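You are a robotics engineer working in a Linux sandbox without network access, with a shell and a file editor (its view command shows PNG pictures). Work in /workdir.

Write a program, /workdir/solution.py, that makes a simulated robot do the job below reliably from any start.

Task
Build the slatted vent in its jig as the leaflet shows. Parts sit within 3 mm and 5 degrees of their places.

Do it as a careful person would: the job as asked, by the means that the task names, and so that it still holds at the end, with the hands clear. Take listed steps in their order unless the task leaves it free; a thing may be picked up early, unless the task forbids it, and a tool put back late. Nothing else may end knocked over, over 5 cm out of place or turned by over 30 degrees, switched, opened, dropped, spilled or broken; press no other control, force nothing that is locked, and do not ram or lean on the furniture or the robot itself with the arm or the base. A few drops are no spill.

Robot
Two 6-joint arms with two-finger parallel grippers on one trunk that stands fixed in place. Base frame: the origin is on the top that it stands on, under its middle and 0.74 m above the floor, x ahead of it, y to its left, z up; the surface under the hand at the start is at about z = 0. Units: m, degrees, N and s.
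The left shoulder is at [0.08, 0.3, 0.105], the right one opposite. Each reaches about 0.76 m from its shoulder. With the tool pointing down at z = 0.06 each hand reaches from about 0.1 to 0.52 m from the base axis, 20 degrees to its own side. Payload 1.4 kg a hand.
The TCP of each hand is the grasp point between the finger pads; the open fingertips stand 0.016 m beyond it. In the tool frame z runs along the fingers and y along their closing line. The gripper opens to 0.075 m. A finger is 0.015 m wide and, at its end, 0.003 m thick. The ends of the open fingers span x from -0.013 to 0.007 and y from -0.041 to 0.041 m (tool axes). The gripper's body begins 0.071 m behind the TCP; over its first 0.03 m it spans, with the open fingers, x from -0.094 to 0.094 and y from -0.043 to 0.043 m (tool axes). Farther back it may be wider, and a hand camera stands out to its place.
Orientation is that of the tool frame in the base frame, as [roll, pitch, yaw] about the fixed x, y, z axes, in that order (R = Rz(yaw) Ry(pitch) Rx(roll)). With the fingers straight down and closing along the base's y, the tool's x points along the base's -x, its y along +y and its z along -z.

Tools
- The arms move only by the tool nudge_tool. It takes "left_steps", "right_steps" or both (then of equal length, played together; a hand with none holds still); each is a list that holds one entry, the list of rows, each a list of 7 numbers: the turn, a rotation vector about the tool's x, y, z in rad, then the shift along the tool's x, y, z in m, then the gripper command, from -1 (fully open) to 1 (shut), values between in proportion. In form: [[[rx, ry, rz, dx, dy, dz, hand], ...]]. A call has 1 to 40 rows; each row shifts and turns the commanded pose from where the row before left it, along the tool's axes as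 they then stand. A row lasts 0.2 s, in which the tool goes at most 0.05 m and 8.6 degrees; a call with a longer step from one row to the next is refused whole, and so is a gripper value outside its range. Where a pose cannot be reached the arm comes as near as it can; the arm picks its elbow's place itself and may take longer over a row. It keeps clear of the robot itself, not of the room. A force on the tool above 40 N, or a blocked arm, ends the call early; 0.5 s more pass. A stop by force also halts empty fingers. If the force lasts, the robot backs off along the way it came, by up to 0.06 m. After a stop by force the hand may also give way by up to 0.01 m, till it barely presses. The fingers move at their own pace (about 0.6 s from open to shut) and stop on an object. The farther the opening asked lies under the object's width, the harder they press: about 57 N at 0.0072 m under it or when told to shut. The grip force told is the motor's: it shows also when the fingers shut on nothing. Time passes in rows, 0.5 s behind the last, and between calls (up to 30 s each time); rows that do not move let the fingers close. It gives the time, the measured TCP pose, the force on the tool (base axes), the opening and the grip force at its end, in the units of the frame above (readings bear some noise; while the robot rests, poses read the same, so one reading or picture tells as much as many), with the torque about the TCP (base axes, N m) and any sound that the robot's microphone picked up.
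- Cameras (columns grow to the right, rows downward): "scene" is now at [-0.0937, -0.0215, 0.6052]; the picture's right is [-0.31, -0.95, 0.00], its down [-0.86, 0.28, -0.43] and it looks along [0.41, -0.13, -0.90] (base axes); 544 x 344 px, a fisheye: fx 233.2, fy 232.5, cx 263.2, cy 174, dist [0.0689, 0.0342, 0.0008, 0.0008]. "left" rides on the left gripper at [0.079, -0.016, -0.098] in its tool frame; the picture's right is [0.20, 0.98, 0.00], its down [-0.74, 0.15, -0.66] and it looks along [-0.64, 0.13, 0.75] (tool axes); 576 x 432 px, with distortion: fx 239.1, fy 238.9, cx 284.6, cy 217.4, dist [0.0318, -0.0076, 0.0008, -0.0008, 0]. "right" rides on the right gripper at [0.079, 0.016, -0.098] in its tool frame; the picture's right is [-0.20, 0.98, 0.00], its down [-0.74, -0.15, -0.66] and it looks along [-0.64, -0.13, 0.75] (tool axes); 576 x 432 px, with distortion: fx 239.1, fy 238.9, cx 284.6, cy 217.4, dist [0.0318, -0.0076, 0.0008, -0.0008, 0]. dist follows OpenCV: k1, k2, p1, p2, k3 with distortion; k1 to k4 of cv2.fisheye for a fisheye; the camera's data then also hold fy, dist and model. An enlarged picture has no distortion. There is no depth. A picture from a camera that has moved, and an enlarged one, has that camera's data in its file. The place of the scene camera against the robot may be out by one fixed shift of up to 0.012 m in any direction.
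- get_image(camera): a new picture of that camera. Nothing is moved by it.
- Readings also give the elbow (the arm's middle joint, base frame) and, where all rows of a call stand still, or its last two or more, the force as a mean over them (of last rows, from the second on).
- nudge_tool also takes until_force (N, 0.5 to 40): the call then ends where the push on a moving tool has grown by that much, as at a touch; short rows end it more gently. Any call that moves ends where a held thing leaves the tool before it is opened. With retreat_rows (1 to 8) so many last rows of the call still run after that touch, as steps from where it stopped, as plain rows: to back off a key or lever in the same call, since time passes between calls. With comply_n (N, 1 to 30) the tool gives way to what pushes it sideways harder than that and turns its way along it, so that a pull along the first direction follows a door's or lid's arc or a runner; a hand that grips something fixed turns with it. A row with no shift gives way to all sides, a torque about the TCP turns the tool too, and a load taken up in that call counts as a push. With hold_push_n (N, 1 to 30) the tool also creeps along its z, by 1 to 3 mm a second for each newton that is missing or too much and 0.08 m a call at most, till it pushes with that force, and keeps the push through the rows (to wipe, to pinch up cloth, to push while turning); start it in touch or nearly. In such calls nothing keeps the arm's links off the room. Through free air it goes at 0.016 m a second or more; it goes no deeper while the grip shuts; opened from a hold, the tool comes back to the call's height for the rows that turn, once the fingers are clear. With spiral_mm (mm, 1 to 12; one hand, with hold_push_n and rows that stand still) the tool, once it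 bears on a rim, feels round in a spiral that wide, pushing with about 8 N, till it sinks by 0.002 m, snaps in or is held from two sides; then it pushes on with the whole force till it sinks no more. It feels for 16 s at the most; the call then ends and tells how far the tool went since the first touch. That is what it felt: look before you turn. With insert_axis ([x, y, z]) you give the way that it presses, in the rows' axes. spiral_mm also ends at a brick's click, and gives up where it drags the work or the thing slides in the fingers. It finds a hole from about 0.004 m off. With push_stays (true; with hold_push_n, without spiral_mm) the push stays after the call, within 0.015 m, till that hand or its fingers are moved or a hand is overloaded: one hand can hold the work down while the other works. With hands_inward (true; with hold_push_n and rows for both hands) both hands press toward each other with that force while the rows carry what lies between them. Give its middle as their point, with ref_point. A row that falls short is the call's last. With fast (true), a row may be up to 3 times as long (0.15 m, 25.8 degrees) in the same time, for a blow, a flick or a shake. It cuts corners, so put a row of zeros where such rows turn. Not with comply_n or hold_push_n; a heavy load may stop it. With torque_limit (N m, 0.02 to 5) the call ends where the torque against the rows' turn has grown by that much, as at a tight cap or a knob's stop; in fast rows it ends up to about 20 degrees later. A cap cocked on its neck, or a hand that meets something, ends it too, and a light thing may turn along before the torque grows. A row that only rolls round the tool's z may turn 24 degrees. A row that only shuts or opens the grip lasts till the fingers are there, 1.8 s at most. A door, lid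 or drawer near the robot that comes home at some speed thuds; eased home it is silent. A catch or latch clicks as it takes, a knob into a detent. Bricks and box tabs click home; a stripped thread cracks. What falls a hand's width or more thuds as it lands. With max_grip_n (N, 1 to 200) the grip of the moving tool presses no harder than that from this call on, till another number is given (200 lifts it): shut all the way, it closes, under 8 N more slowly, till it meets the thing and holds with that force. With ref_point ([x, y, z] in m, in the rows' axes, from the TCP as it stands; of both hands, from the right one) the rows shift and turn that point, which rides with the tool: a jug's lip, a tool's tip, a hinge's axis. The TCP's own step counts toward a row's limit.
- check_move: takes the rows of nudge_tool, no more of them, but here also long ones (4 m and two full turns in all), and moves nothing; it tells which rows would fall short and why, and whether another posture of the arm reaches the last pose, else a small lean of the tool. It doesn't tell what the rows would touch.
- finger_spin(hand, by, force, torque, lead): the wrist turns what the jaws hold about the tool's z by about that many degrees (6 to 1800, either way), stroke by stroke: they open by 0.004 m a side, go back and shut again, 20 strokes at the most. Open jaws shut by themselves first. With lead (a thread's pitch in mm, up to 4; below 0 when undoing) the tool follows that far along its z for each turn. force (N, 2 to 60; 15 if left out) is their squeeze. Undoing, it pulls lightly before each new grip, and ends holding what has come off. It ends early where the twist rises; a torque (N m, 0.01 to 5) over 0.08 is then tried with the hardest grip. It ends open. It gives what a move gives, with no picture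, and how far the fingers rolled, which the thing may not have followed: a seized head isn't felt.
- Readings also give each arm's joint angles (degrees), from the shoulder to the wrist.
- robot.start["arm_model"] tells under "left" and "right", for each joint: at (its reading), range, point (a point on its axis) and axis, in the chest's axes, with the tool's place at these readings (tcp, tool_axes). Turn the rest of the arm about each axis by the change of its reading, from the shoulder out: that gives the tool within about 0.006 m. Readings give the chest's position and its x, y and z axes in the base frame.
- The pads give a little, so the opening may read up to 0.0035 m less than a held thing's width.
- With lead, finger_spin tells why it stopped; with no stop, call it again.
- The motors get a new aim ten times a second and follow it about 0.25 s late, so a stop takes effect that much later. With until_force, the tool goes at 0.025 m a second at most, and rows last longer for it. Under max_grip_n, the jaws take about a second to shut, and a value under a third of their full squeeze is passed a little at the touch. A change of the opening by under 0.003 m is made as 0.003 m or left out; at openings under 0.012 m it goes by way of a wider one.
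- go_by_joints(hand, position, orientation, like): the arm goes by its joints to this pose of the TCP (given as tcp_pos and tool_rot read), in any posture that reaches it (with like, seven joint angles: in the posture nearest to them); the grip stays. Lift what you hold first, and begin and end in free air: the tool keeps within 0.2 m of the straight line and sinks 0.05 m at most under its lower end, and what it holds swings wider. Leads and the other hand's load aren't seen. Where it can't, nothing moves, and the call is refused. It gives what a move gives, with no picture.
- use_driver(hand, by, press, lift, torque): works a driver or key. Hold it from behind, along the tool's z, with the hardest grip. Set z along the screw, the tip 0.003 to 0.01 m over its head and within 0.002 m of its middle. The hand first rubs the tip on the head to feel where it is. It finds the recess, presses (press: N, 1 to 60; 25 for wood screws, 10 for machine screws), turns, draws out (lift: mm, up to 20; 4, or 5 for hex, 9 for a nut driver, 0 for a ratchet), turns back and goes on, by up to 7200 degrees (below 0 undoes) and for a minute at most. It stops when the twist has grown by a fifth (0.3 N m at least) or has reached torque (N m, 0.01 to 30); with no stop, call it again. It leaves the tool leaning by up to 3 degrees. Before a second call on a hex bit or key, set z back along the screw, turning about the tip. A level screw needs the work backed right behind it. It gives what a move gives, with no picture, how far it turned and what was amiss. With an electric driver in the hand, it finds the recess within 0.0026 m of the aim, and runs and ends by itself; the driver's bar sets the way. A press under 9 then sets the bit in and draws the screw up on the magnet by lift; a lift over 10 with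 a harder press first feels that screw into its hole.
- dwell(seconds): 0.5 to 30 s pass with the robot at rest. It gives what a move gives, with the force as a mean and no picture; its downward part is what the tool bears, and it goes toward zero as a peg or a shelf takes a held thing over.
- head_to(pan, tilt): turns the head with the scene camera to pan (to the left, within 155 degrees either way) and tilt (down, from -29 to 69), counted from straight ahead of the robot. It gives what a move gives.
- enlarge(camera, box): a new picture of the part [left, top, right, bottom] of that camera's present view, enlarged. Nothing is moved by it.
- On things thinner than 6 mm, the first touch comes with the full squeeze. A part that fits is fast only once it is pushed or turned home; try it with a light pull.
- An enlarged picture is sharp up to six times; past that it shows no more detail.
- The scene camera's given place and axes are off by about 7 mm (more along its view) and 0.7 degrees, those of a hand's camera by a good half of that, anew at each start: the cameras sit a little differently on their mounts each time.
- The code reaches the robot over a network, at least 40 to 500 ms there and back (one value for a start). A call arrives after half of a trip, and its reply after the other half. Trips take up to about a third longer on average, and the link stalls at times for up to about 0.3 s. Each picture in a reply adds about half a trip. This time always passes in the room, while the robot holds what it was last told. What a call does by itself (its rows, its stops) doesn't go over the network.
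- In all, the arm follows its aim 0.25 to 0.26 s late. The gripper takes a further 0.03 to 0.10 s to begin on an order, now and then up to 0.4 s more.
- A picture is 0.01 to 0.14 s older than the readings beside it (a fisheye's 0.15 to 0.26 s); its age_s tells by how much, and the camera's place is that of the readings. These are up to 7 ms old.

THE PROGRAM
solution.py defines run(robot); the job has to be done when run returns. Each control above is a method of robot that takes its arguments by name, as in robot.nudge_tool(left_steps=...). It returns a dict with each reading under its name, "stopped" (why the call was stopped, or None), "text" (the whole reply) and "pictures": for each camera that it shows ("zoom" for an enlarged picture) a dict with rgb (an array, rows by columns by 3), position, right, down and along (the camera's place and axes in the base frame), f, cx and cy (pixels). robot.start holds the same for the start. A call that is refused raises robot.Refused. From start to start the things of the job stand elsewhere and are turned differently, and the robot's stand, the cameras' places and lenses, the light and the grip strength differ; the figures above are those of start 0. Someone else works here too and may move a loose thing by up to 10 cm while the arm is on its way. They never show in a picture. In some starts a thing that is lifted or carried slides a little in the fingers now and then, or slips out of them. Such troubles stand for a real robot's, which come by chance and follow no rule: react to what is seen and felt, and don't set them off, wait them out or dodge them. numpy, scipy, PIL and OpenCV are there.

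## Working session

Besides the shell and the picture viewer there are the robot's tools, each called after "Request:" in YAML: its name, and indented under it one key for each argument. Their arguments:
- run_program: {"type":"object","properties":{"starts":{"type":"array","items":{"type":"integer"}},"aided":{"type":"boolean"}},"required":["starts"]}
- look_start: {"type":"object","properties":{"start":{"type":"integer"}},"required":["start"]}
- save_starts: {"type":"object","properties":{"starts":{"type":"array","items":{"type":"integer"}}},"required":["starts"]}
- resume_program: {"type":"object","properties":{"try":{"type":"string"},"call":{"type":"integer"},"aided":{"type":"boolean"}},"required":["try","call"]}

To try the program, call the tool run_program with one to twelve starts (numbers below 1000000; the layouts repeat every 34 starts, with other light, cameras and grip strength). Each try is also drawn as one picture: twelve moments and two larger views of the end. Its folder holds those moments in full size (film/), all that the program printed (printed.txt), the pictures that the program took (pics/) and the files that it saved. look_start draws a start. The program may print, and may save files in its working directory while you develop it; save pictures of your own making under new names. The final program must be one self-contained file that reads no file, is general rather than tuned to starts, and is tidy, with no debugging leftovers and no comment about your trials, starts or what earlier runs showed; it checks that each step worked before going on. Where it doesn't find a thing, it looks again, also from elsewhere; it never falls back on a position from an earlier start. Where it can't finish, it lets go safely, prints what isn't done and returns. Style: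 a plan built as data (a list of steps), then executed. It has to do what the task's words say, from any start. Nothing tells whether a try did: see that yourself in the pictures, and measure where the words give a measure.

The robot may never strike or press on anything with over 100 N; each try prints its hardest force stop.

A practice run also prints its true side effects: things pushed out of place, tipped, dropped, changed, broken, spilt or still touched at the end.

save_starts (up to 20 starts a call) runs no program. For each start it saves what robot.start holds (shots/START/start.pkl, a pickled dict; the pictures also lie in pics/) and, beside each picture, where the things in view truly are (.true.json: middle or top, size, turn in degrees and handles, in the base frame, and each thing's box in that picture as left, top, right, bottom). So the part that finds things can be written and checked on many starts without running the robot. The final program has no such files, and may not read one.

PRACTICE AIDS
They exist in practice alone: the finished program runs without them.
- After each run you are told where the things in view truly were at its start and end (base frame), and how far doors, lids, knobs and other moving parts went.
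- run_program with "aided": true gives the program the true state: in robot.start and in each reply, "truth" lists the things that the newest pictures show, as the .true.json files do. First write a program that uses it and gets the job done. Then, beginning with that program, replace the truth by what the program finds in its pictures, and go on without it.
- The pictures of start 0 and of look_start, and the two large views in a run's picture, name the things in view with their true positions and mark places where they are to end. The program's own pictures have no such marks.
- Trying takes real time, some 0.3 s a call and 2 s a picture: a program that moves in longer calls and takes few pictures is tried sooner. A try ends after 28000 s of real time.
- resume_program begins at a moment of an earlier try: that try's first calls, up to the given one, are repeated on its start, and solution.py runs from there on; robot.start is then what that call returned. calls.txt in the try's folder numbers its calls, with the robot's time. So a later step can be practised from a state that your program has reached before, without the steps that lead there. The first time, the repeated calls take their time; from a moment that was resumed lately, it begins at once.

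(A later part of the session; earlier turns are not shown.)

```bash
cd /workdir && cat src/a_geom.py src/b_parts.py src/c_see.py
```

```text
"""Builds the slatted vent in its jig: jambs, end boards, slats, dowels, long and short facings.

Everything on the bench is a polyhedral model whose pose is fitted to edges in the pictures.
The same fits tell where the hands truly are, so each part is steered by sight to its seat.
"""
import itertools
from collections import namedtuple

import cv2
import numpy as np
from scipy.optimize import least_squares
from scipy.spatial import ConvexHull
from scipy.spatial.transform import Rotation

MM = 1e-3
DEG = np.pi / 180
HANDS = ("left", "right")


# ---------------------------------------------------------------- poses

def pose(position=(0, 0, 0), rotation=None):
    T = np.eye(4)
    T[:3, 3] = position
    if rotation is not None:
        T[:3, :3] = rotation
    return T


def turn(vector):
    return cv2.Rodrigues(np.array(vector, float))[0]


def turn_of(R):
    return Rotation.from_matrix(R[:3, :3]).as_rotvec()


def rot(axis, degrees):
    """A turn about the x, y or z axis, as a pose."""
    return pose(rotation=turn(np.eye(3)["xyz".index(axis)] * degrees * DEG))


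def inv(T):
    return pose(-T[:3, :3].T @ T[:3, 3], T[:3, :3].T)


def apply(T, points):
    return np.asarray(points) @ T[:3, :3].T + T[:3, 3]


def step_pose(six):
    """The pose of a step given as shift and rotation vector."""
    return pose(six[:3], turn(six[3:]))


def step_between(A, B):
    """The step from A to B, in A's axes."""
    D = inv(A) @ B
    return np.r_[D[:3, 3], turn_of(D)]


def apart(A, B):
    """Distance and angle between two poses."""
    step = step_between(A, B)
    return np.linalg.norm(step[:3]), np.linalg.norm(step[3:])


def blend(A, B, share):
    return A @ step_pose(step_between(A, B) * share)


def shifted(T, offset):
    return pose(offset) @ T


def unit(vectors):
    vectors = np.asarray(vectors, float)
    return vectors / (np.linalg.norm(vectors, axis=-1, keepdims=True) + 1e-12)


def spread(mm, degrees):
    """Covariance of a pose from standard deviations (one each, or one for every axis)."""
    return np.diag(np.r_[np.ones(3) * mm * MM, np.ones(3) * degrees * DEG] ** 2 + 1e-14)


def spread_from(T, cov):
    """The covariance of a frame that rides at T in another frame with the given covariance."""
    back = inv(T)
    effect = np.kron(np.eye(2), back[:3, :3])
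    effect[:3, 3:] = np.cross(back[:3, 3], back[:3, :3].T).T
    return effect @ cov @ effect.T


# ---------------------------------------------------------------- shapes

def box(xs, ys, zs):
    return np.array(list(itertools.product(xs, ys, zs)), float)


def prism(outline, axis, span):
    """An outline in the other two axes, drawn out along the given one."""
    return np.array([np.insert(np.array(p, float), axis, s) for p in outline for s in span])


def rod(radius, span):
    angles = np.arange(16) * np.pi / 8
    return prism(radius * np.c_[np.cos(angles), np.sin(angles)], 2, span)


class Convex:
    """A convex solid: its corners, its face planes and its edges."""

    def __init__(self, corners):
        hull = ConvexHull(corners)
        self.corners = corners[hull.vertices]
        _, first, face = np.unique(hull.equations.round(6) + 0.0, axis=0,
                                   return_index=True, return_inverse=True)
        self.planes = hull.equations[first]
        face = face.ravel()
        self.edges = []
        for i, neighbours in enumerate(hull.neighbors):
            for k, j in enumerate(neighbours):
                if i < j and face[i] != face[j]:
                    a, b = corners[np.delete(hull.simplices[i], k)]
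                    self.edges.append((a, b, hull.equations[i, :3], hull.equations[j, :3]))


class Shape:
    """A union of convex solids (given in mm), with sample points along its true edges."""

    def __init__(self, solids, colour, holes=(), pitch=4.0):
        self.solids = [Convex(np.array(s, float) * MM) for s in solids]
        self.colour = colour
        self.corners = np.vstack([s.corners for s in self.solids])
        self.low, self.high = self.corners.min(0), self.corners.max(0)
        self.planes = np.vstack([s.planes for s in self.solids])
        self.first_plane = np.cumsum([0] + [len(s.planes) for s in self.solids[:-1]])
        rows = np.vstack([self._sample_edge(*edge, pitch * MM)
                          for solid in self.solids for edge in solid.edges])
        rows = self._true_edges(rows)
        self.is_rim = np.r_[np.zeros(len(rows), bool), np.ones(12 * len(holes), bool)]
        rows = np.vstack([rows] + [self._sample_rim(*hole) for hole in holes])
        self.points, self.reach, self.side_a, self.side_b = np.split(rows, 4, axis=1)
        self.is_smooth = (self.side_a * self.side_b).sum(1) > np.cos(33 * DEG)

    @staticmethod
    def _sample_edge(a, b, side_a, side_b, pitch):
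        length = np.linalg.norm(b - a)
        if length < 0.9 * MM:
            return np.zeros((0, 12))
        count = int(np.ceil(length / (pitch * (1 + length / 0.3))))
        points = a + np.outer((np.arange(count) + 0.5) / count, b - a)
        return np.c_[points, np.tile(np.r_[(b - a) / count / 2, side_a, side_b], (count, 1))]

    @staticmethod
    def _sample_rim(centre, radius, up):
        angles = np.arange(12) * 30 * DEG
        out = np.c_[np.cos(angles), np.sin(angles), np.zeros(12)]
        return np.c_[(np.array(centre) + out * radius) * MM, np.cross([0, 0, 1], out) * 0.6 * MM,
                     np.tile([0, 0, up], (12, 1)), -out]

    def _true_edges(self, rows):
        """Drops the samples on seams and in hollow corners, where solids meet."""
        if len(self.solids) == 1:
            return rows
        angles = (np.arange(16) + 0.5) * np.pi / 8
        u = rows[:, 6:9]
        v = np.cross(unit(rows[:, 3:6]), u)
        ring = rows[:, None, :3] + 0.05 * MM * (np.cos(angles)[:, None] * u[:, None]
                                                + np.sin(angles)[:, None] * v[:, None])
        filled = (self.depth(ring.reshape(-1, 3)) < 0).reshape(-1, 16).sum(1)
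        return rows[filled < 8]

    def depth(self, points):
        """About the distance of points from the shape; negative inside."""
        heights = points @ self.planes[:, :3].T + self.planes[:, 3]
        return np.maximum.reduceat(heights, self.first_plane, axis=1).min(1)

    def cast(self, origin, rays):
        """How many ray lengths from the origin each ray first meets the shape (inf if never)."""
        found = np.full(len(rays), np.inf)
        with np.errstate(divide="ignore", invalid="ignore"):
            t1, t2 = (self.low - origin) / rays, (self.high - origin) / rays
            leave = np.maximum(t1, t2).min(1)
            near = np.flatnonzero((np.minimum(t1, t2).max(1) <= leave) & (leave > 0))
            if len(near):
                slope = rays[near] @ self.planes[:, :3].T + 1e-15
                t = -(self.planes[:, :3] @ origin + self.planes[:, 3]) / slope
                enter = np.maximum.reduceat(np.where(slope < 0, t, -np.inf), self.first_plane, axis=1)
                leave = np.minimum.reduceat(np.where(slope > 0, t, np.inf), self.first_plane, axis=1)
                found[near] = np.where((enter < leave) & (enter > 0), enter, np.inf).min(1)
        return found


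# ---------------------------------------------------------------- the kit, in mm

# Mean and spread of each material's colour against the bench: red over blue, green, brightness (all logs).
COLOURS = {"bench": ((0, 0, -0.1), (0.09, 0.04, 0.5)),
           "jig": ((0.48, -0.065, -0.25), (0.06, 0.025, 0.4)),
           "holder": ((0.63, 0.01, -0.05), (0.08, 0.028, 0.4)),
           "pine": ((0.72, 0.07, 0.2), (0.13, 0.028, 0.45)),
           "cedar": ((1.12, -0.12, -0.5), (0.16, 0.05, 0.6)),
           "green": ((0.27, 0.3, 0), (0.1, 0.08, 0.6)),
           "paper": ((0.35, -0.01, 0.55), (0.05, 0.025, 0.25)),
           "robot": ((0.31, -0.01, -0.6), (0.07, 0.03, 0.4))}

JIG_TOP, GROOVE_FLOOR, FRAME_TOP = 18.0, 12.0, 58.0
JAMB_X, BOARD_Y, DOWEL_Y = 69.2, 122.2, 136.6
SLAT_MOUTHS = 65.7 - 34.0 * np.arange(6)
SLAT_SLIDE = 52.0
DOWEL_SLIDE = 22.0


def both(half):
    return -half, half


def jig_shape():
    top = (GROOVE_FLOOR, JIG_TOP)
    solids = [box(both(98.1), both(165.3), (0, GROOVE_FLOOR)), box(both(59.6), both(115.4), top)]
    for s in (-1, 1):
        solids += [box((s * 78.75, s * 98.1), both(165.3), top), box(both(78.75), (s * 145.9, s * 165.3), top),
                   box(both(59.6), (s * 129.0, s * 145.9), top)]
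    return Shape(solids, "jig")


def jamb_shape(side):
    """A jamb with its housings on the given side: two upright ones and six stopped ones at 45 degrees."""
    face, inner, outer, gap = (3 * side, 9 * side), 115.75, 128.6, 6.65 / np.sqrt(2)
    drop = SLAT_SLIDE / np.sqrt(2)
    low = 23 - drop - gap / 2
    solids = [box(both(145), (-9 * side, 3 * side), both(23)), box(both(inner), face, (-23, low)),
              box((-145, -outer), face, both(23)), box((outer, 145), face, both(23))]
    left = [(-inner, low), (-inner, 23)]
    for mouth in -SLAT_MOUTHS:
        foot, stop = (mouth - gap - 23 + low, low), (mouth - drop + gap / 2, low)
        solids += [prism(left + [(mouth - gap, 23), foot], 1, face),
                   prism([foot, stop, (stop[0] - gap, low + gap)], 1, face)]
        left = [stop, (mouth + gap, 23)]
    solids.append(prism(left + [(inner, 23), (inner, low)], 1, face))
    return Shape(solids, "pine", [((x, 0, 23), 4.28, 1) for x in both(DOWEL_Y)], pitch=3)


def board_shape(half, ease, taper, colour):
    """A board whose top and bottom edges are eased all round."""
    x, y, z = half
    return Shape([np.vstack([box(both(x), both(y), both(z - taper)),
                             box(both(x - ease), both(y - ease), both(z))])], colour, pitch=3)


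def dowel_shape():
    return Shape([np.vstack([rod(4.04, both(17.2)), rod(2.9, both(19))])], "pine", pitch=2)


def facing_shape(half, hole, lap, side):
    """A facing whose ends are halved; they keep the half on the given side."""
    return Shape([box(both(half), both(18), (0, 6 * side)), box(both(lap), both(18), (0, -6 * side))],
                 "green", [((x, 0, max(0, 6 * side)), 4.66, 1) for x in both(hole)])


# Twins are the turns that leave a part unchanged; play is how far off it may meet its seat and still go in.
Kind = namedtuple("Kind", "name shape count twins play grip_depth grip_offsets")
HALF_TURNS = [pose(), rot("z", 180)]
BOX_TURNS = HALF_TURNS + [rot("x", 180), rot("y", 180)]
ROD_TURNS = [rot("z", a) @ rot("x", b) for b in (0, 180) for a in range(0, 360, 15)]
LONG_GRIPS, SHORT_GRIPS = (0, 20, -20, 40, -40, 65, -65), (0, 15, -15, 35, -35)
NEAR_JAMB = Kind("near jamb", jamb_shape(1), 1, [pose()], 1.5, 24, LONG_GRIPS)
FAR_JAMB = NEAR_JAMB._replace(name="far jamb", shape=jamb_shape(-1))
BOARD = Kind("end board", board_shape((65.55, 6, 23), 1.0, 1.6, "pine"), 2, BOX_TURNS, 1.4, 20, SHORT_GRIPS)
SLAT = Kind("slat", board_shape((65.35, 3, 24), 1.1, 2.2, "cedar"), 6, BOX_TURNS, 1.9, 12, (0, 15, -15))
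DOWEL = Kind("dowel", dowel_shape(), 4, ROD_TURNS, 1.2, 11, (0,))
LONG_FACING = Kind("long facing", facing_shape(154.5, DOWEL_Y, 118, -1), 2, HALF_TURNS, 1.6, 8.5, LONG_GRIPS)
SHORT_FACING = Kind("short facing", facing_shape(87.2, JAMB_X, 50.7, 1), 2, HALF_TURNS, 1.4, 8.5, SHORT_GRIPS)
KIT = [NEAR_JAMB, FAR_JAMB, BOARD, SLAT, DOWEL, LONG_FACING, SHORT_FACING]

JIG = jig_shape()
Holder = namedtuple("Holder", "name shape kind places")
RACK = Holder("slat rack", Shape([box(both(76), both(113.8), (0, 15.7))], "holder"), SLAT,
              [pose((0, (95 - 38 * k) * MM, 28 * MM)) for k in range(6)])
BLOCK = Holder("dowel block", Shape([box(both(18.1), both(76.3), (0, 14))], "holder"), DOWEL,
               [pose((0, (57 - 38 * k) * MM, 22 * MM)) for k in range(4)])
HOLDERS = (RACK, BLOCK)

# The bench's two shelves, from the jig; and the leaflet, from the middle of its foot.
SHELVES = [Shape([box((281, 530), side * np.array(ys), zs)], "pine", pitch=200) for side in (-1, 1)
           for ys, zs in (((248, 657), (115, 132)), ((248, 266), (0, 115)), ((441, 459), (0, 115)), ((637, 657), (0, 115)))]
BENCH_AREA = (0.34, -0.585, 0.705)
LEAFLET = Shape([box((0, 60), both(230), (-30, 340))], "paper", pitch=200)
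LEAFLET_LEAN = 23


# ---------------------------------------------------------------- the robot's own shapes, in mm

FINGERTIP = np.array([1, 0, 16]) * MM
FULL_OPENING = 0.075


def finger_shape(side, near_rail):
    """A finger with its pad at y = 0; its carriage rides on the rail near the camera or on the other."""
    tip, knee = box((-4.9, 6.6), (0, 2.8), [16]), box((-29.5, 7.8), (0.8, 7.2), [-13])
    shoulder = box((-71.5, 7.2), (4.4, 24.4), [-52.7])
    solids = [np.vstack([tip, knee]), np.vstack([knee, shoulder]), box((-93, 7.2), (4.4, 24.4), (-62, -52.7)),
              box((-27.6, 7.2) if near_rail else (-93, -44.5), (-33.5, 24.4), (-67.7, -62))]
    return Shape([solid * [1, side, 1] for solid in solids], "robot", pitch=3)


def camera_shape(mount):
    """A hand's camera and the bar that carries it, in the tool's frame."""
    case = apply(mount, box(both(14), both(14), (-22, -3)) * MM) / MM
    joint = box(both(5.5), both(5.5), both(5.5))
    return Shape([case, np.vstack([joint + case.mean(0) - (0, 0, 3), joint + (-44, 0, -133)])], "robot", pitch=8)


FINGERS = {hand: [finger_shape(side, (side > 0) == (hand == "left")) for side in (-1, 1)] for hand in HANDS}
PALM = Shape([box((-96, 4), both(44), (-86, -69)), rod(34, (-190, -86)) + [-44, 0, 0],
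              box((-95, -70), both(16), (-112, -86))], "robot", pitch=12)
STAND = [Shape([solid], "robot", pitch=200) for solid in (
    box(both(58), both(58), (0, 40)), box((-110, 30), both(35), (0, 660)),
    box((25, 100), (190, 410), (0, 10)), box((25, 100), (-410, -190), (0, 10)))]
LINK_SHAPES = [Shape([solid], "robot", pitch=30) for solid in (
    box(both(60), both(60), (-105, 40)),
    box(both(45), both(50), (-40, 305)),
    np.vstack([box((-85, 40), both(45), (-40, 60)), box((-100, -20), both(45), (270, 280))]),
    box(both(70), both(42), (-35, 110)))]


# ---------------------------------------------------------------- seeing

class Frame:
    """A pose in a parent frame, with the covariance of what is known about it."""

    def __init__(self, T, parent=None, cov=None):
        self.T, self.parent = T, parent
        self.cov = spread(0, 0) if cov is None else cov

    @property
    def world(self):
        return self.T if self.parent is None else self.parent.world @ self.T

    def chain(self):
        return [self] + (self.parent.chain() if self.parent else [])


class Body(Frame):
    """A shape at a frame. One that is not exact only hides what lies behind it."""

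    def __init__(self, name, shape, T, parent=None, cov=None, exact=True):
        super().__init__(T, parent, cov)
        self.name, self.shape, self.exact = name, shape, exact

    def corners(self):
        return apply(self.world, self.shape.corners)


class Part(Body):
    """A part of the kit."""

    def __init__(self, kind, T, parent=None, cov=None):
        super().__init__(kind.name, kind.shape, T, parent, cov)
        self.kind = kind

    def attach(self, parent, cov):
        """Makes the part ride on another frame (None: on the bench), where it now is."""
        self.T = self.world if parent is None else inv(parent.world) @ self.world
        self.parent, self.cov = parent, cov


class View:
    """A picture and the frame of the camera that took it (x right, y down, z ahead)."""

    def __init__(self, picture, camera):
        self.camera = camera
        self.rgb = cv2.GaussianBlur(picture["rgb"].astype(np.float32), (0, 0), 0.7)
        self.size = np.array(self.rgb.shape[1::-1])
        self.lens = {key: value for key, value in picture.items() if key != "rgb"}

    def pixels_of(self, points):
        return project(self.lens, apply(inv(self.camera.world), points))

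    def inside(self, pixels, margin=0):
        return ((pixels >= margin) & (pixels <= self.size - 1 - margin)).all(-1)


def camera_pose(picture):
    """The pose that the robot gives for a picture's camera."""
    axes = np.c_[picture["right"], picture["down"], picture["along"]]
    return pose(picture["position"], Rotation.from_matrix(axes).as_matrix())


def project(lens, points):
    """Pixels of points given in the camera's axes."""
    xy = points[..., :2] / np.maximum(points[..., 2:], 1e-3)
    r2 = np.minimum((xy ** 2).sum(-1, keepdims=True), 1e4) + 1e-12
    if lens.get("model") == "fisheye":
        angle = np.arctan(np.sqrt(r2))
        xy = xy * angle * np.polyval(np.r_[lens["dist"][::-1], 1], angle ** 2) / np.sqrt(r2)
    elif lens.get("model") == "radial":
        k1, k2, p1, p2, k3 = lens["dist"]
        r2 = np.minimum(r2, 3.0)
        x, y = xy[..., :1], xy[..., 1:]
        xy = xy * (1 + r2 * (k1 + r2 * (k2 + r2 * k3))) + np.concatenate(
            [2 * p1 * x * y + p2 * (r2 + 2 * x * x), p1 * (r2 + 2 * y * y) + 2 * p2 * x * y], -1)
    return xy * [lens["f"], lens.get("fy", lens["f"])] + [lens["cx"], lens["cy"]] + PIXEL_SHIFT


PIXEL_SHIFT = -0.5


def sample(image, pixels):
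    """The image's values at any array of pixel positions."""
    flat = pixels.reshape(-1, 2).astype(np.float32)
    padded = np.r_[flat, np.zeros((-len(flat) % 256, 2), np.float32)].reshape(-1, 256, 2)
    values = cv2.remap(image, padded, None, cv2.INTER_LINEAR, borderMode=cv2.BORDER_REPLICATE)
    return values.reshape(-1, *image.shape[2:])[:len(flat)].reshape(*pixels.shape[:-1], *image.shape[2:])


def chroma(rgb):
    """Colour without brightness: red against blue, and green against both."""
    r, g, b = np.moveaxis(np.log(np.asarray(rgb, np.float32) + 12), -1, 0)
    return np.stack([r - b, 1.5 * (g - (r + b) / 2)], -1)


def first_hits(bodies, origin, rays):
    """For each ray the distance (in ray lengths) to the first body met, and that body's index."""
    nearest, which = np.full(len(rays), np.inf), np.full(len(rays), -1)
    for index, body in enumerate(bodies):
        back = inv(body.world)
        found = body.shape.cast(apply(back, origin), rays @ back[:3, :3].T)
        closer = found < nearest
        nearest[closer], which[closer] = found[closer], index
    return nearest, which


class Edges:
    """The edge samples of one body that one view should show, and the edges found near them."""

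    def __init__(self, view, body, bodies, reach):
        self.view, self.body, self.reach = view, body, reach
        shape, T, C = body.shape, body.world, view.camera.world
        to_camera = inv(C) @ T
        eye = apply(inv(T), C[:3, 3])
        sight = unit(eye - shape.points)
        facing_a, facing_b = (sight * shape.side_a).sum(1), (sight * shape.side_b).sum(1)
        outline = (facing_a > 0) != (facing_b > 0)
        keep = np.where(shape.is_rim, facing_a > 0.3, outline | (~shape.is_smooth & (facing_a > 0.1) & (facing_b > 0.1)))
        local = apply(to_camera, shape.points)
        pixels = project(view.lens, local)
        keep &= (local[:, 2] > 0.03) & (np.abs(local[:, :2]).max(1) < 2 * local[:, 2]) & view.inside(pixels, 4)
        along = project(view.lens, apply(to_camera, shape.points + shape.reach)) - pixels
        index = np.flatnonzero(keep & (np.linalg.norm(along, axis=1) > 0.25))
        rays = apply(T, shape.points[index]) - C[:3, 3]
        distance = np.linalg.norm(rays, axis=1)
        clear = first_hits(bodies, C[:3, 3], rays)[0] > 1 - 0.6 * MM / distance
        index, rays, distance = index[clear], rays[clear], distance[clear]

        normal = unit(along[index]) @ [[0, 1], [-1, 0]]
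        aside = unit(np.cross(rays, shape.reach[index] @ T[:3, :3].T)) * (2.5 * distance / view.lens["f"])[:, None]
        towards = project(view.lens, (rays + aside) @ C[:3, :3]) - pixels[index]
        aside *= np.sign((towards * normal).sum(1))[:, None]
        behind, ahead = (first_hits(bodies, C[:3, 3], rays + s * aside)[1] for s in (-1, 1))
        exact = np.array([b.exact for b in bodies] + [True])
        colours = np.array([COLOURS[b.shape.colour][0][:2] for b in bodies] + [(0, 0)])
        dark = np.array([b.shape.colour == "robot" for b in bodies] + [False], int)
        usable = exact[behind] & exact[ahead]
        index, behind, ahead = index[usable], behind[usable], ahead[usable]
        self.count = len(index)
        self.points, self.pixels, self.normal = shape.points[index], pixels[index], normal[usable]
        self.is_outline = behind != ahead
        if self.count:
            inward = (project(view.lens, apply(to_camera, self.points + MM * shape.side_b[index])) - self.pixels)
            darker = np.sign((inward * self.normal).sum(1)) * shape.is_rim[index] + dark[ahead] - dark[behind]
            self._search(along[index], colours[ahead] - colours[behind], darker)

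    def _search(self, along, contrast, darker):
        """Finds the likely edges across each sample: their offsets and their weights."""
        length = np.linalg.norm(along, axis=1, keepdims=True)
        taps = np.linspace(-1, 1, 5)[:, None, None] * (along * np.minimum(1, 7 / length))
        offsets = np.arange(-self.reach - 3, self.reach + 4)
        across = self.pixels[:, None] + offsets[:, None] * self.normal[:, None]
        profile = sample(self.view.rgb, across + taps[:, :, None]).mean(0)
        slope = np.linalg.norm(profile[:, 2:] - profile[:, :-2], axis=2)
        before, here, after = slope[:, 1:-3], slope[:, 2:-2], slope[:, 3:-1]
        strength = here / (profile[:, 3:-3].mean(2) + 40)
        weight = strength ** 2 / (strength ** 2 + 0.12 ** 2)
        weight *= (here >= before) & (here > after) & self.view.inside(across[:, 3:-3], 1)

        sides = np.array([profile[:, 6:] + profile[:, 5:-1], profile[:, 1:-5] + profile[:, :-6]]) / 2
        light = sides.mean(3, keepdims=True) + 1
        change, new_hue = np.subtract(*chroma(sides)), np.subtract(*chroma(sides * light.min(0) / light))
        size = np.linalg.norm(contrast, axis=1)[:, None]
        agrees = np.einsum("nkc,nc->nk", change, contrast) / (size ** 2 + 1e-9)
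        by_colour = np.where(size > 0.33, np.clip(agrees / 0.5, 0.03, 1),
                             0.7 / (1 + (np.linalg.norm(new_hue, axis=2) / 0.35) ** 4))
        by_shade = (profile[:, 5:-1] - profile[:, 1:-5]).sum(2) * darker[:, None] < 0
        weight *= np.where(darker[:, None] != 0, by_shade, by_colour)

        exact = offsets[3:-3] + 0.5 * (before - after) / np.minimum(before - 2 * here + after, -1e-6)
        best = np.argsort(-weight, axis=1)[:, :2 + self.reach // 4]
        self.weights = np.take_along_axis(weight, best, 1)
        self.offsets = np.clip(np.take_along_axis(exact, best, 1), -self.reach - 1, self.reach + 1)

    def linearise(self, frames):
        """How far each sample has moved across its edge, and how that changes with the frames."""
        C = self.view.camera.world
        points = apply(self.body.world, self.points)
        local = apply(inv(C), points)
        probes = project(self.view.lens, local + np.r_[np.zeros((1, 3)), np.eye(3) * 1e-5][:, None])
        moved = ((probes - self.pixels) * self.normal).sum(2)
        gradient = (moved[1:] - moved[0]).T / 1e-5 @ C[:3, :3].T
        jacobian = np.zeros((self.count, 6 * len(frames)))
        for k, frame in enumerate(frames):
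            sign = (frame in self.body.chain()) - (frame in self.view.camera.chain())
            if sign:
                F = frame.world
                jacobian[:, 6 * k:6 * k + 3] = sign * gradient @ F[:3, :3]
                jacobian[:, 6 * k + 3:6 * k + 6] = sign * np.cross(points - F[:3, 3], gradient) @ F[:3, :3]
        return moved[0], jacobian

    def support(self, width=1.5):
        """For each sample, how well an edge in the picture bears it out (0 to 1)."""
        moved = self.linearise([])[0]
        return (self.weights * np.exp(-0.5 * ((self.offsets - moved[:, None]) / width) ** 2)).max(1)


class Fit:
    """Moves the given frames till the edges of the watched bodies lie on edges in the views."""

    PIXEL_NOISE = 1.5
    CLUTTER = 0.08

    def __init__(self, views, watched, bodies, frames):
        self.views, self.watched, self.bodies, self.frames = views, watched, bodies, frames
        self.prior = [frame.T.copy() for frame in frames]
        self.prior_cov = np.zeros((6 * len(frames),) * 2)
        for k, frame in enumerate(frames):
            self.prior_cov[6 * k:6 * k + 6, 6 * k:6 * k + 6] = frame.cov
        self.cov = self.prior_cov
        self.edges = []

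    def run(self, reaches=(12, 5), search=False):
        for stage, reach in enumerate(reaches):
            found = [Edges(view, body, self.bodies, reach) for view in self.views for body in self.watched]
            self.edges = [e for e in found if e.count]
            if not self.edges or not self.frames:
                break
            widths = np.geomspace(max(reach / 2.5, 1.2), 1.0, 7)
            if search and stage == 0:
                self._search(reach)
                widths = np.geomspace(3.0, 1.2, 4)
            for width in widths:
                self._improve(width)
        return self

    def _stack(self):
        moved, jacobian = zip(*[e.linearise(self.frames) for e in self.edges])
        return (np.concatenate(moved), np.vstack(jacobian),
                np.vstack([e.offsets for e in self.edges]), np.vstack([e.weights for e in self.edges]))

    def _move(self, step):
        for k, frame in enumerate(self.frames):
            frame.T = frame.T @ step_pose(step[6 * k:6 * k + 6])

    def _improve(self, width):
        moved, jacobian, offsets, weights = self._stack()
        gaps = offsets - moved[:, None]
        odds = weights * np.exp(-0.5 * (gaps / width) ** 2)
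        share = odds / (odds.sum(1, keepdims=True) + self.CLUTTER) / max(width, self.PIXEL_NOISE) ** 2
        prior = np.linalg.inv(self.prior_cov)
        back = np.concatenate([step_between(f.T, T) for f, T in zip(self.frames, self.prior)])
        self.cov = np.linalg.inv(prior + jacobian.T @ (jacobian * share.sum(1)[:, None]))
        self._move(self.cov @ (prior @ back + jacobian.T @ (share * gaps).sum(1)))

    def _search(self, reach, tries=600):
        """A wide random search, so that the fit does not settle on a neighbouring edge."""
        _, jacobian, offsets, weights = self._stack()
        some = np.linspace(0, len(offsets) - 1, min(len(offsets), 500)).astype(int)
        root = np.linalg.cholesky(self.prior_cov)
        effect, offsets, weights = jacobian[some] @ root, offsets[some], weights[some]
        grid = np.arange(-reach - 6, reach + 7)
        random = np.random.default_rng(0)
        steps = random.normal(size=(4 * tries, len(root)))
        steps[0] = 0
        scales, axes = np.linalg.eigh(effect.T @ effect / len(some))
        for width in np.geomspace(max(reach / 5, 2.5), 1.5, 6):
            table = (weights[:, :, None] * np.exp(-0.5 * ((offsets[:, :, None] - grid) / width) ** 2)).max(1)
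            cells = np.clip(np.rint(steps @ effect.T).astype(int) - grid[0], 0, len(grid) - 1)
            score = table[np.arange(len(some)), cells].sum(1) - 0.5 * (steps ** 2).sum(1)
            best = steps[np.argsort(-score)[:tries // 20]]
            scatter = np.minimum(0.5, 0.5 * width / np.sqrt(np.maximum(scales, 1e-9)))
            steps = np.repeat(best, 20, axis=0) + random.normal(size=(tries, len(root))) * scatter @ axes.T
            steps[::20] = best
        self._move(root @ best[0])

    def support(self, body=None, view=None):
        """The mean support of a body's (or all) edges, and the number of samples behind it."""
        values = [e.support() for e in self.edges if body in (None, e.body) and view in (None, e.view)]
        values = np.concatenate(values) if values else np.zeros(0)
        return (float(values.mean()) if len(values) else 0.0), len(values)

    def evidence(self, body=None):
        """The support that the edges have beyond what stray edges would give them."""
        support, count = self.support(body)
        return (support - 0.3) * count

    def cov_of(self, frame):
        k = 6 * self.frames.index(frame)
        return self.cov[k:k + 6, k:k + 6]

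    def keep(self):
        """Stores the narrowed covariances in the frames."""
        for frame in self.frames:
            frame.cov = self.cov_of(frame).copy()
        return self

    def undo(self):
        for frame, T in zip(self.frames, self.prior):
            frame.T = T.copy()
```

```bash
cd /workdir && cat src/d_kin.py src/e_arm.py src/f_find.py
```

```text
# ---------------------------------------------------------------- the arm's geometry

ARM_BASE = {"left": np.array([0.06, 0.3, 0.105]), "right": np.array([0.06, -0.3, 0.105])}
LINKS = np.array([[0, 0, 0], [0.02, 0, 0], [0, 0, 0.264], [-0.06, 0, 0.245], [0, 0, 0.074], [0, 0, 0]])
ELBOW_KINK = np.arctan2(LINKS[3, 0], LINKS[3, 2])
JOINT_AXES = np.eye(3)[[2, 1, 1, 1, 0, 2]]
WRIST_TO_TCP = np.array([0.044, 0, 0.1663])
JOINT_LOW = np.array([-148, -88, 2, -88, -88, -118]) * DEG
JOINT_HIGH = np.array([148, 118, 175, 88, 88, 118]) * DEG


def link_poses(hand, joints):
    """The frames of the six links and of the tool."""
    T, frames = pose(ARM_BASE[hand]), []
    for link, axis, angle in zip(LINKS, JOINT_AXES, joints):
        T = T @ pose(link, turn(axis * angle))
        frames.append(T)
    return frames + [T @ pose(WRIST_TO_TCP)]


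def tool_pose(hand, joints):
    return link_poses(hand, joints)[-1]


def jacobian_of(hand, joints):
    """The tool's step, in its own axes, for a turn of each joint."""
    *links, tool = link_poses(hand, joints)
    axes = np.array([link[:3, :3] @ axis for link, axis in zip(links, JOINT_AXES)])
    levers = tool[:3, 3] - np.array([link[:3, 3] for link in links])
    return np.c_[np.cross(axes, levers) @ tool[:3, :3], axes @ tool[:3, :3]].T


def room_of(joints):
    """How far the joints are from their nearest limit (rad); a nearly straight elbow counts as one."""
    bend = joints[2] + ELBOW_KINK
    return min((joints - JOINT_LOW).min(), (JOINT_HIGH - joints).min(), (bend - 20 * DEG) / 3)


def solve_joints(hand, T):
    """The elbow-up joint angles for a tool pose; out of reach, the elbow is straight."""
    wrist = T[:3, 3] - T[:3, :3] @ WRIST_TO_TCP - ARM_BASE[hand]
    swing = np.arctan2(wrist[1], wrist[0])
    R = turn((0, 0, -swing)) @ T[:3, :3]
    pitch = np.arctan2(R[0, 2], R[2, 2]) % (2 * np.pi)
    side = -np.arcsin(np.clip(R[1, 2], -1, 1))
    roll = np.arctan2(R[1, 0], R[1, 1])
    out = np.hypot(*wrist[:2]) - LINKS[1, 0] - LINKS[4, 2] * np.sin(pitch)
    up = wrist[2] - LINKS[4, 2] * np.cos(pitch)
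    upper, fore = LINKS[2, 2], np.linalg.norm(LINKS[3])
    cosine = (out ** 2 + up ** 2 - upper ** 2 - fore ** 2) / (2 * upper * fore)
    bend = np.arccos(np.clip(cosine, -1, 1))
    shoulder = np.arctan2(out, up) - np.arctan2(fore * np.sin(bend), upper + fore * np.cos(bend))
    elbow = bend - ELBOW_KINK
    return np.array([swing, shoulder, elbow, pitch - shoulder - elbow, side, roll])


def pointing_down(position, heading, lean=0.0, side=0.0):
    """A tool pose: the camera looks along the heading, and the fingers lean ahead and aside (degrees)."""
    return pose(position) @ rot("z", heading) @ rot("x", side) @ rot("y", 180 - lean)


# ---------------------------------------------------------------- one arm

class Setback(Exception):
    """A move or a check did not go as planned."""


class Arm:
    """An arm, with what has been learnt of its sag and of the errors of its readings.

    The readings are off by two angles a joint (a lasting one and one that changes with posture) and by
    a shift of the base. A Kalman filter takes these from the hand camera's fits.
    """

    ERROR_SPREAD = np.r_[np.full(6, 2.0 * DEG), np.full(6, 0.3 * DEG), np.array([10, 10, 2]) * MM]
    BACKLASH = np.array([0.12, 0.08, 0.08, 0.08, 0.1, 0.06]) * DEG
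    FRICTION = np.array([0.35, 1.2, 0.7, 0.6, 0.6, 0.6]) * DEG
    PARKED = np.array([115, 12, 92, 62, 0, 0]) * DEG
    ALL = np.ones(6, bool)
    FINE = np.array([True, False, False, True, True, True])
    SHOULDER = np.array([False, True, False, False, False, False])

    def __init__(self, robot, hand):
        self.robot, self.hand = robot, hand
        self.parked = self.PARKED * ([1, 1, 1, 1, 1, 1] if hand == "left" else [-1, 1, 1, 1, 1, 1])
        self.errors, self.error_cov = np.zeros(15), np.diag(self.ERROR_SPREAD ** 2)
        self.sag = np.zeros(6)
        read = self._pose_in(robot.start)
        self.joints = solve_joints(hand, read)
        self.command, self.in_step = self.joints.copy(), False
        self.asked_opening = FULL_OPENING
        self.tool = Frame(read)
        self.camera = Frame(inv(read) @ camera_pose(robot.start["pictures"][hand]), self.tool, spread((3, 3, 5), 0.5))
        self.fingers = [Body("finger", shape, pose(), self.tool, exact=False) for shape in FINGERS[hand]]
        self.links = [Body("link", shape, pose(), exact=False) for shape in LINK_SHAPES]
        rigid = [PALM, camera_shape(self.camera.T)]
        self.bodies = self.fingers + self.links + [Body("hand", shape, pose(), self.tool, exact=False) for shape in rigid]
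        self.held, self.has_bearings = None, False
        skins = [shape.points[::2] for shape in FINGERS[hand] + rigid]
        self.skin = np.vstack(skins)
        self.skin_spread = np.repeat([[0, -0.5, 0], [0, 0.5, 0], [0, 0, 0], [0, 0, 0]], list(map(len, skins)), axis=0)
        self.skin_margin = 2 * MM + 0.035 * np.linalg.norm(self.skin - FINGERTIP, axis=1)
        self._take(robot.start)

    # -- where the arm truly is

    def _pose_in(self, reply):
        angles = reply[self.hand + "_tool_rot"]
        return pose(reply[self.hand + "_tcp_pos"], Rotation.from_euler("xyz", angles, degrees=True).as_matrix())

    def _take(self, reply):
        self.opening = reply[self.hand + "_width"]
        for finger, side in zip(self.fingers, (-1, 1)):
            finger.T = pose((0, side * self.opening / 2, 0))
        self._track(self._pose_in(reply))

    def _track(self, read):
        joints = solve_joints(self.hand, read)
        kept = np.ones(15)
        kept[6:12] = np.exp(-np.linalg.norm(joints - self.joints) / (90 * DEG))
        self.errors *= kept
        self.error_cov = self.error_cov * np.outer(kept, kept) + np.diag((1 - kept ** 2) * self.ERROR_SPREAD ** 2)
        self.joints = joints
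        self._place_bodies()

    def _place_bodies(self):
        self.tool.T = self.pose_at(self.joints)
        for body, T in zip(self.links, link_poses(self.hand, self.joints + self.offsets)):
            body.T = T
        turns = jacobian_of(self.hand, self.joints + self.offsets)
        self._effect = np.c_[turns, turns, np.r_[self.tool.T[:3, :3].T, np.zeros((3, 3))]]
        self.tool.cov = (self._effect @ self.error_cov @ self._effect.T + (turns * self.BACKLASH ** 2) @ turns.T
                         + spread(0.3, 0.05))
        self._expected = self.tool.T.copy(), self.tool.cov.copy()

    @property
    def offsets(self):
        return self.errors[:6] + self.errors[6:12]

    def pose_at(self, joints):
        """The tool's true pose when the joints read as given."""
        return shifted(tool_pose(self.hand, joints + self.offsets), self.errors[12:])

    def joints_for(self, T):
        """What the joints read when the tool is truly at T."""
        return solve_joints(self.hand, shifted(T, -self.errors[12:])) - self.offsets

    def learn(self):
        """Takes over the pose and covariance that a fit has left in the tool's frame."""
        T, cov = self._expected
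        gain = self.error_cov @ self._effect.T @ np.linalg.inv(cov)
        self.errors += gain @ step_between(T, self.tool.T)
        self.error_cov -= gain @ (cov - self.tool.cov) @ gain.T
        self.errors[6:12] += self.joints_for(self.tool.T) - self.joints
        self._place_bodies()

    def view(self):
        return View(self.robot.get_image(camera=self.hand)["pictures"][self.hand], self.camera)

    def calibrate_camera(self):
        """Finds how the camera sits on the hand from the look of the fingers at three openings."""
        for finger in self.fingers:
            finger.exact = True
        for opening in (FULL_OPENING, 0.04, 0.016):
            self.set_opening(opening)
            Fit([self.view()], self.fingers, self.bodies, [self.camera]).run((16, 6), search=True).keep()
        for finger in self.fingers:
            finger.exact = False

    def clearance(self, joints, opening, obstacles):
        """How far hand and arm keep from the obstacles at these readings, beyond their safety margins."""
        *links, tool = [shifted(T, self.errors[12:]) for T in link_poses(self.hand, joints + self.offsets)]
        hand = obstacles.distances(apply(tool, self.skin + self.skin_spread * opening)) - self.skin_margin
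        arm = obstacles.distances(np.vstack([apply(links[k], LINK_SHAPES[k].points) for k in (2, 3)])) - 8 * MM
        return min(hand.min(), arm.min())

    # -- moving

    def send(self, commands):
        """Commands the given joint angles, one set to a row."""
        grip = float(np.clip(1 - 2 * self.asked_opening / FULL_OPENING, -1, 1))
        rows, last = [], self.command
        for joints in np.clip(commands, JOINT_LOW, JOINT_HIGH):
            A, B = tool_pose(self.hand, last), tool_pose(self.hand, joints)
            count = int((np.array(apart(A, B)) / (0.048, 8.4 * DEG)).max()) + 1
            poses = [blend(A, B, k / count) for k in range(count + 1)]
            rows += [[*np.roll(step_between(P, Q), 3).tolist(), grip] for P, Q in zip(poses, poses[1:])]
            last = joints
        for first in range(0, len(rows), 40):
            reply = self.robot.nudge_tool(**{self.hand + "_steps": [rows[first:first + 40]]})
            self._take(reply)
            if reply["stopped"]:
                self.command, self.in_step = self.joints - self.sag, False
                raise Setback(f"the {self.hand} arm was stopped ({reply['stopped']})")
        self.command = last

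    def _ramp(self, path, pace):
        """Commands that lead through the given readings, ahead by each joint's friction; pace is m a row."""
        path = np.array([self.joints] + list(path))
        lengths = [max(np.linalg.norm(self.pose_at(a)[:3, 3] - self.pose_at(b)[:3, 3]), 0.2 * np.abs(a - b).max())
                   for a, b in zip(path, path[1:])]
        marks = np.r_[0, np.cumsum(lengths)]
        share = np.linspace(0, 1, int(1.2 * marks[-1] / pace) + 2)
        along = marks[-1] * (share - 0.25 * np.sin(2 * np.pi * share) / (2 * np.pi))
        aims = np.array([np.interp(along, marks, column) for column in path.T]).T
        way, commands = np.zeros(6), []
        for before, aim in zip(aims, aims[1:]):
            way = np.clip(way + (aim - before) / (0.3 * DEG), -1, 1)
            commands.append(aim - self.sag + way * self.FRICTION)
        return commands

    def follow(self, path, pace):
        """Keeps close to a path, as is needed among or against other things."""
        commands = self._ramp(path, pace)
        self.send(commands + commands[-1:] * 2 + [path[-1] - self.sag])

    def go(self, path, pace=0.025):
        """Goes along a path through free air, and settles on its end."""
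        self.settle(path[-1], self.ALL, self._ramp(path[:-1] + [path[-1] - DEG], pace))

    def settle(self, joints, free, lead_in=None):
        """Brings the free joints onto the given readings, always from below, for so they stop most evenly."""
        commands = [np.where(free, joints - self.sag + way * self.FRICTION + back * DEG, self.command)
                    for way, back in ((-1, -1), (-1, -1), (1, -0.5), (1, 0), (1, 0), (0, 0))]
        self.send(lead_in + commands[1:] if lead_in else commands)
        trust = np.where(self.FINE, 0.3, 0.6) if lead_in else 0.7 * free
        self.sag += trust * np.clip(self.joints - joints, -DEG, DEG)

    def line(self, T, start=None):
        """The joint readings along a straight way of the tool to T."""
        start = self.tool.T if start is None else start
        count = int(np.ceil(apart(start, T)[0] / 0.012)) + 1
        return [self.joints_for(blend(start, T, (k + 1) / count)) for k in range(count)]

    def relax(self):
        """Commands the joints to stay where they are, so that the hand no longer presses."""
        self.send([self.joints - self.sag] * 2)

    def landing(self, T, points, free):
        """The readings that bring the tool's given points nearest over their places at T, with the free joints alone."""
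        wanted = apply(T, points)

        def misses(change):
            there = self.pose_at(self.joints + change * free)
            gaps = apply(there, points) - wanted
            level = gaps[:, 2].mean()
            return np.r_[(gaps * (1, 1, 0.12)).ravel() / np.sqrt(len(points)), level,
                         0.01 * step_between(there, T)[3:], 1e-3 * change] / MM

        joints = self.joints + least_squares(misses, np.zeros(6), method="lm", x_scale=DEG, xtol=1e-4).x * free
        return joints, np.linalg.norm((apply(self.pose_at(joints), points) - wanted)[:, :2], axis=1).max()

    def aim(self, look, tool, points, tolerance):
        """Steers by sight till the shoulder alone would bring the hand to tool(); gives its reading there."""
        for turns_left in range(5, -1, -1):
            look()
            joints, miss = self.landing(tool(), points(), self.SHOULDER)
            if miss < tolerance or not turns_left:
                return joints[1]
            self.settle(self.landing(tool(), points(), self.SHOULDER | self.FINE)[0], self.FINE)

    def lower(self, shoulder, pace=0.003):
        """Lowers the tool with the shoulder joint alone, towards the given reading."""
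        start = max(self.command[1], self.joints[1] - self.sag[1] + self.FRICTION[1])
        count = int(abs(shoulder - self.joints[1]) * self.lever(self.joints) / pace) + 2
        angles = np.linspace(start, start + shoulder - self.joints[1], count)
        self.send([np.where(self.SHOULDER, angle, self.command) for angle in np.r_[angles, angles[-1], angles[-1]]])

    def lever(self, joints):
        """How far the tool sinks for each radian of the shoulder joint."""
        return -self.pose_at(joints)[2, :3] @ jacobian_of(self.hand, joints + self.offsets)[:3, 1]

    def raised(self, joints, height):
        """The readings after the shoulder alone has raised the tool by about that height."""
        return joints - self.SHOULDER * height / self.lever(joints)

    def wiggle(self, joints, size):
        """Swings the wrist about the given readings, by up to that many degrees beyond its friction."""
        phase = np.linspace(0, 1, 25)[:, None]
        swing = np.sqrt(np.sin(np.pi * phase).clip(0)) * np.sin(2 * np.pi * phase * [0, 0, 0, 4, 5, 3])
        middle = np.where(self.FINE, joints - self.sag, self.command)
        self.send(middle + swing * (self.FRICTION + size * DEG))

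    def set_opening(self, opening):
        self.asked_opening = min(opening, FULL_OPENING)
        self.send([self.command] * 3)

    def fall_in_step(self):
        """Shakes the friction out of the joints, so that they read as they are commanded."""
        swing = np.array([0.8, 1.8, 1.3, 1.2, 1.2, 1.1]) * DEG
        self.send([self.command + swing * (-1) ** k * (1.3 - k / 22) for k in range(24)] + [self.command] * 3)
        self.command, self.sag, self.in_step = self.joints.copy(), np.zeros(6), True


# ---------------------------------------------------------------- finding things on the bench

CELL = 2 * MM
BENCH_X, BENCH_Y = np.arange(0.04, 0.68, CELL), np.arange(-0.76, 0.76, CELL)


def on_a_top(T, mm, degrees, loose=0.01):
    """Covariance of a thing at T that may slide and turn on a level top, and rise or tip by `loose`."""
    axes = np.kron(np.eye(2), T[:3, :3].T)
    return axes @ spread((mm, mm, loose), (loose, loose, degrees)) @ axes.T


def postures(kind, lying):
    """The different ways in which a part rests with the same footprint, upright or lying."""
    tip = pose() if not lying else rot("y" if kind is DOWEL else "x", 90)
    found = []
    for flip in BOX_TURNS:
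        if not any(apart(tip @ flip, other @ twin)[1] < DEG for other in found for twin in kind.twins):
            found.append(tip @ flip)
    return found


def look_alikes(part):
    """Every reading of a part that has the same outline: turned over or, for a jamb, its mirror image."""
    kinds = [kind for kind in KIT if np.allclose(kind.shape.high, part.shape.high)]
    return [Part(kind, part.T @ flip, part.parent, part.cov) for kind in kinds for flip in postures(kind, False)]


def best_reading(views, part, bodies):
    """Of a part's look-alikes, the one that the views bear out best, with its fit."""
    fits = [Fit(views, [other], bodies + [other], [other]).run((4,)) for other in look_alikes(part)]
    fit = max(fits, key=Fit.evidence)
    return fit.watched[0], fit


class Survey:
    """Enlarged pictures that cover the bench, and the search for things by their colour and edges."""

    def __init__(self, views):
        self.views = views
        self.area = np.ones((len(BENCH_X), len(BENCH_Y)))
        features = [np.dstack([chroma(view.rgb), np.log(view.rgb.mean(2) + 12)]) for view in views]
        seen = np.concatenate([self._from_above(view, image, 0)[0][::8, ::8].reshape(-1, 3)
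                               for view, image in zip(views, features)])
        blue = seen[:, 0] < np.percentile(seen[:, 0], 5) + 0.2
        bench = np.median(seen[blue & seen.any(1)], axis=0)
        self.odds = []
        for image in features:
            odds = {colour: np.exp(-0.5 * (((image - bench - mean) / sd) ** 2).sum(2)).astype(np.float32)
                    for colour, (mean, sd) in COLOURS.items()}
            total = sum(odds.values()) + 1e-4
            self.odds.append({colour: value / total for colour, value in odds.items()})

    @staticmethod
    def _from_above(view, image, height):
        """An image laid out over the bench's cells at a height, and which cells it covers."""
        ends = np.float32([[0, 0], [0, 100], [100, 0], [100, 100]]) + np.float32([len(BENCH_Y) / 2 - 50, 100])
        points = np.c_[BENCH_X[0] + CELL * ends[:, 1], BENCH_Y[0] + CELL * ends[:, 0], np.full(4, height)]
        warp = cv2.getPerspectiveTransform(np.float32(view.pixels_of(points)), ends)
        return [cv2.warpPerspective(np.float32(layer), warp, (len(BENCH_Y), len(BENCH_X)))
                for layer in (image, np.ones(image.shape[:2]))]

    def keep_to_bench(self, jig):
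        """Leaves the shelves and what lies beside the bench out of the search."""
        x, y = BENCH_X[:, None] - jig.T[0, 3], BENCH_Y - jig.T[1, 3]
        self.area = (x < BENCH_AREA[0]) & (y > BENCH_AREA[1]) & (y < BENCH_AREA[2])

    def _plan(self, masks, height):
        layers, covers = zip(*[self._from_above(view, mask, height) for view, mask in zip(self.views, masks)])
        return np.float32(sum(layers) / np.maximum(sum(covers), 1) * self.area)

    def _masks(self, colours, known):
        """Where each view shows the colours; what known things cover counts neither for nor against."""
        masks = [sum(odds[colour] for colour in colours) for odds in self.odds]
        for view, mask in zip(self.views, masks):
            for body in known:
                if apply(inv(view.camera.world), body.corners())[:, 2].min() > 0.02:
                    outline = cv2.convexHull(np.int32(np.rint(view.pixels_of(body.corners()))))
                    cover = cv2.fillConvexPoly(np.zeros(mask.shape, np.uint8), outline, 1) > 0
                    mask[cover] = np.minimum(mask[cover], 0.35) if body.shape.colour in colours else np.maximum(mask[cover], 0.35)
        return masks

    def footprints(self, colours, size, floor, known, count):
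        """The likeliest places (x, y, yaw) of a block of these colours and this size, standing on a floor."""
        masks = self._masks(colours, known)
        plan = np.min([self._plan(masks, floor + share * size[2]) for share in (0.1, 0.5, 0.95)], axis=0)
        rows, columns = np.nonzero(cv2.blur(plan, (3, 3)) > 0.55)
        if not len(rows):
            return []
        filled = np.c_[columns, rows, np.ones(len(rows))]
        inner = np.maximum(np.rint(size[:2] / CELL).astype(int) - 1, 1) // 2 * 2 + 1
        outer = inner + 8
        peaks = []
        for yaw in np.arange(0, 180, np.clip(0.6 / size[:2].max(), 2.5, 8)):
            spin = cv2.getRotationMatrix2D((0, 0), -yaw, 1)
            spin[:, 2] = 12 - (filled @ spin.T).min(0)
            turned = cv2.warpAffine(plan, spin, tuple(int(end) + 12 for end in (filled @ spin.T).max(0)))
            within, around = (cv2.boxFilter(turned, -1, tuple(k[::-1].tolist()), normalize=False) for k in (inner, outer))
            score = within / inner.prod() - 0.6 * (around - within) / (outer.prod() - inner.prod())
            rows, columns = np.nonzero((score > 0.3) & (score == cv2.dilate(score, np.ones((7, 7), np.uint8))))
            cells = np.c_[columns, rows, np.ones(len(rows))] @ cv2.invertAffineTransform(spin).T
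            peaks += [(score[r, c], BENCH_X[0] + CELL * v, BENCH_Y[0] + CELL * u, yaw)
                      for r, c, (u, v) in zip(rows, columns, cells)]
        places = []
        for _, x, y, yaw in sorted(peaks, reverse=True):
            if len(places) < count and all(np.hypot(x - p, y - q) + abs((yaw - r + 90) % 180 - 90) * DEG * size[:2].max() / 2
                                           > 0.02 for p, q, r in places):
                places.append((x, y, yaw))
        return places

    def find_fixture(self, name, shape, known, holder=None, camera=None):
        """A fixture and the parts that a holder offers, or None. With camera, that frame is fitted too."""
        colours = [shape.colour] + ([holder.kind.shape.colour] if holder else [])
        fits = []
        for x, y, yaw in self.footprints(colours, shape.high - shape.low, 0, known, 5):
            T = pose((x, y, 0)) @ rot("z", (yaw + 90) % 180 - 90)
            fixture = Body(name, shape, T, cov=on_a_top(T, 8, 2))
            things = [fixture] + [Part(holder.kind, place, fixture) for place in (holder.places if holder else [])]
            fits.append(Fit(self.views, things, known + things, [fixture]).run((24, 8, 4), search=True))
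        fit = max(fits, key=Fit.evidence, default=None)
        if fit and camera:
            fit = Fit(self.views, fit.watched, fit.bodies, fit.frames + [camera]).run((10, 4))
        if fit is None or fit.support()[0] < 0.36:
            return None
        fit.watched[0].cov = on_a_top(fit.watched[0].T, 1, 0.4)
        return fit.watched

    def find_part(self, kind, known, lying=False, floor=0.0, loose=0.01):
        """The best borne-out part of a kind that rests on a floor and is not among the known things, or None."""
        posture = postures(kind, lying)[0]
        size = np.ptp(apply(posture, kind.shape.corners), axis=0)
        found = []
        for x, y, yaw in self.footprints([kind.shape.colour], size, floor, known, 6):
            T = pose((x, y, floor + size[2] / 2)) @ rot("z", yaw) @ posture
            part = Part(kind, T, cov=on_a_top(T, 4, 3, loose))
            Fit(self.views, [part], known + [part], [part]).run((14, 5), search=True)
            part, fit = best_reading(self.views, part, known)
            if part.kind is kind and fit.support()[0] > 0.45 and self.fills(part, known):
                found.append((fit.support()[0], part))
        return max(found, key=lambda entry: entry[0], default=(0, None))[1]

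    def fills(self, part, known):
        """Whether the part's colour shows where the part should, and no known thing takes its place."""
        inner = apply(part.world, 0.7 * part.shape.points[::4])
        if Obstacles(known).distances(inner).min() < -1.5 * MM:
            return False
        values = []
        for view, odds in zip(self.views, self.odds):
            eye, pixels = view.camera.world[:3, 3], view.pixels_of(inner)
            shown = view.inside(pixels) & (first_hits(known, eye, inner - eye)[0] > 1)
            values += list(sample(odds[part.shape.colour] + odds["holder"] * (part.shape.colour == "pine"), pixels)[shown])
        return len(values) > 10 and np.mean(values) > 0.6

    def find_leaflet(self, jig):
        """The leaflet that leans behind the jig, by the line of its foot; or None."""
        paper = cv2.blur(self._plan(self._masks(["paper"], []), 0), (3, 5)) > 0.7
        paper &= (BENCH_X > jig.T[0, 3] + 0.12)[:, None] & (np.abs(BENCH_Y - jig.T[1, 3]) < 0.3)
        columns = np.flatnonzero(paper.any(0))
        if len(columns) < 50:
            return None
        xs, ys = BENCH_X[paper[:, columns].argmax(0)] - 4 * MM, BENCH_Y[columns] - np.median(BENCH_Y[columns])
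        lines = [(np.percentile(xs - slope * ys, 15), slope) for slope in np.linspace(-0.3, 0.3, 41)]
        x, slope = max(lines, key=lambda line: (np.abs(xs - line[0] - line[1] * ys) < 3 * MM).sum())
        T = pose((x, np.median(BENCH_Y[columns]), 0)) @ rot("z", -np.arctan(slope) / DEG) @ rot("y", LEAFLET_LEAN)
        return Body("leaflet", LEAFLET, T, exact=False)


class Obstacles:
    """The boxes round some bodies, for clearance checks."""

    def __init__(self, bodies):
        middles = [body.world @ pose((body.shape.low + body.shape.high) / 2) for body in bodies]
        self.back = np.array([inv(T) for T in middles]).reshape(-1, 4, 4)
        self.halves = np.array([(body.shape.high - body.shape.low) / 2 for body in bodies]).reshape(-1, 1, 3)

    def distances(self, points, floor=True):
        """Each point's distance from the nearest box or from the bench (0.03 at most); negative inside."""
        middle = (points.min(0) + points.max(0)) / 2
        radius = np.linalg.norm(points - middle, axis=1).max()
        beyond = np.abs(self.back[:, :3, :3] @ middle + self.back[:, :3, 3]) - self.halves[:, 0]
        near = np.linalg.norm(np.maximum(beyond, 0), axis=1) < radius + 0.03
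        back = self.back[near]
        beyond = np.abs(points @ back[:, :3, :3].transpose(0, 2, 1) + back[:, None, :3, 3]) - self.halves[near]
        distance = np.sqrt((np.maximum(beyond, 0) ** 2).sum(2)) + np.minimum(beyond.max(2), 0)
        return np.minimum(distance.min(0, initial=0.03), points[:, 2] if floor else 0.03)
```

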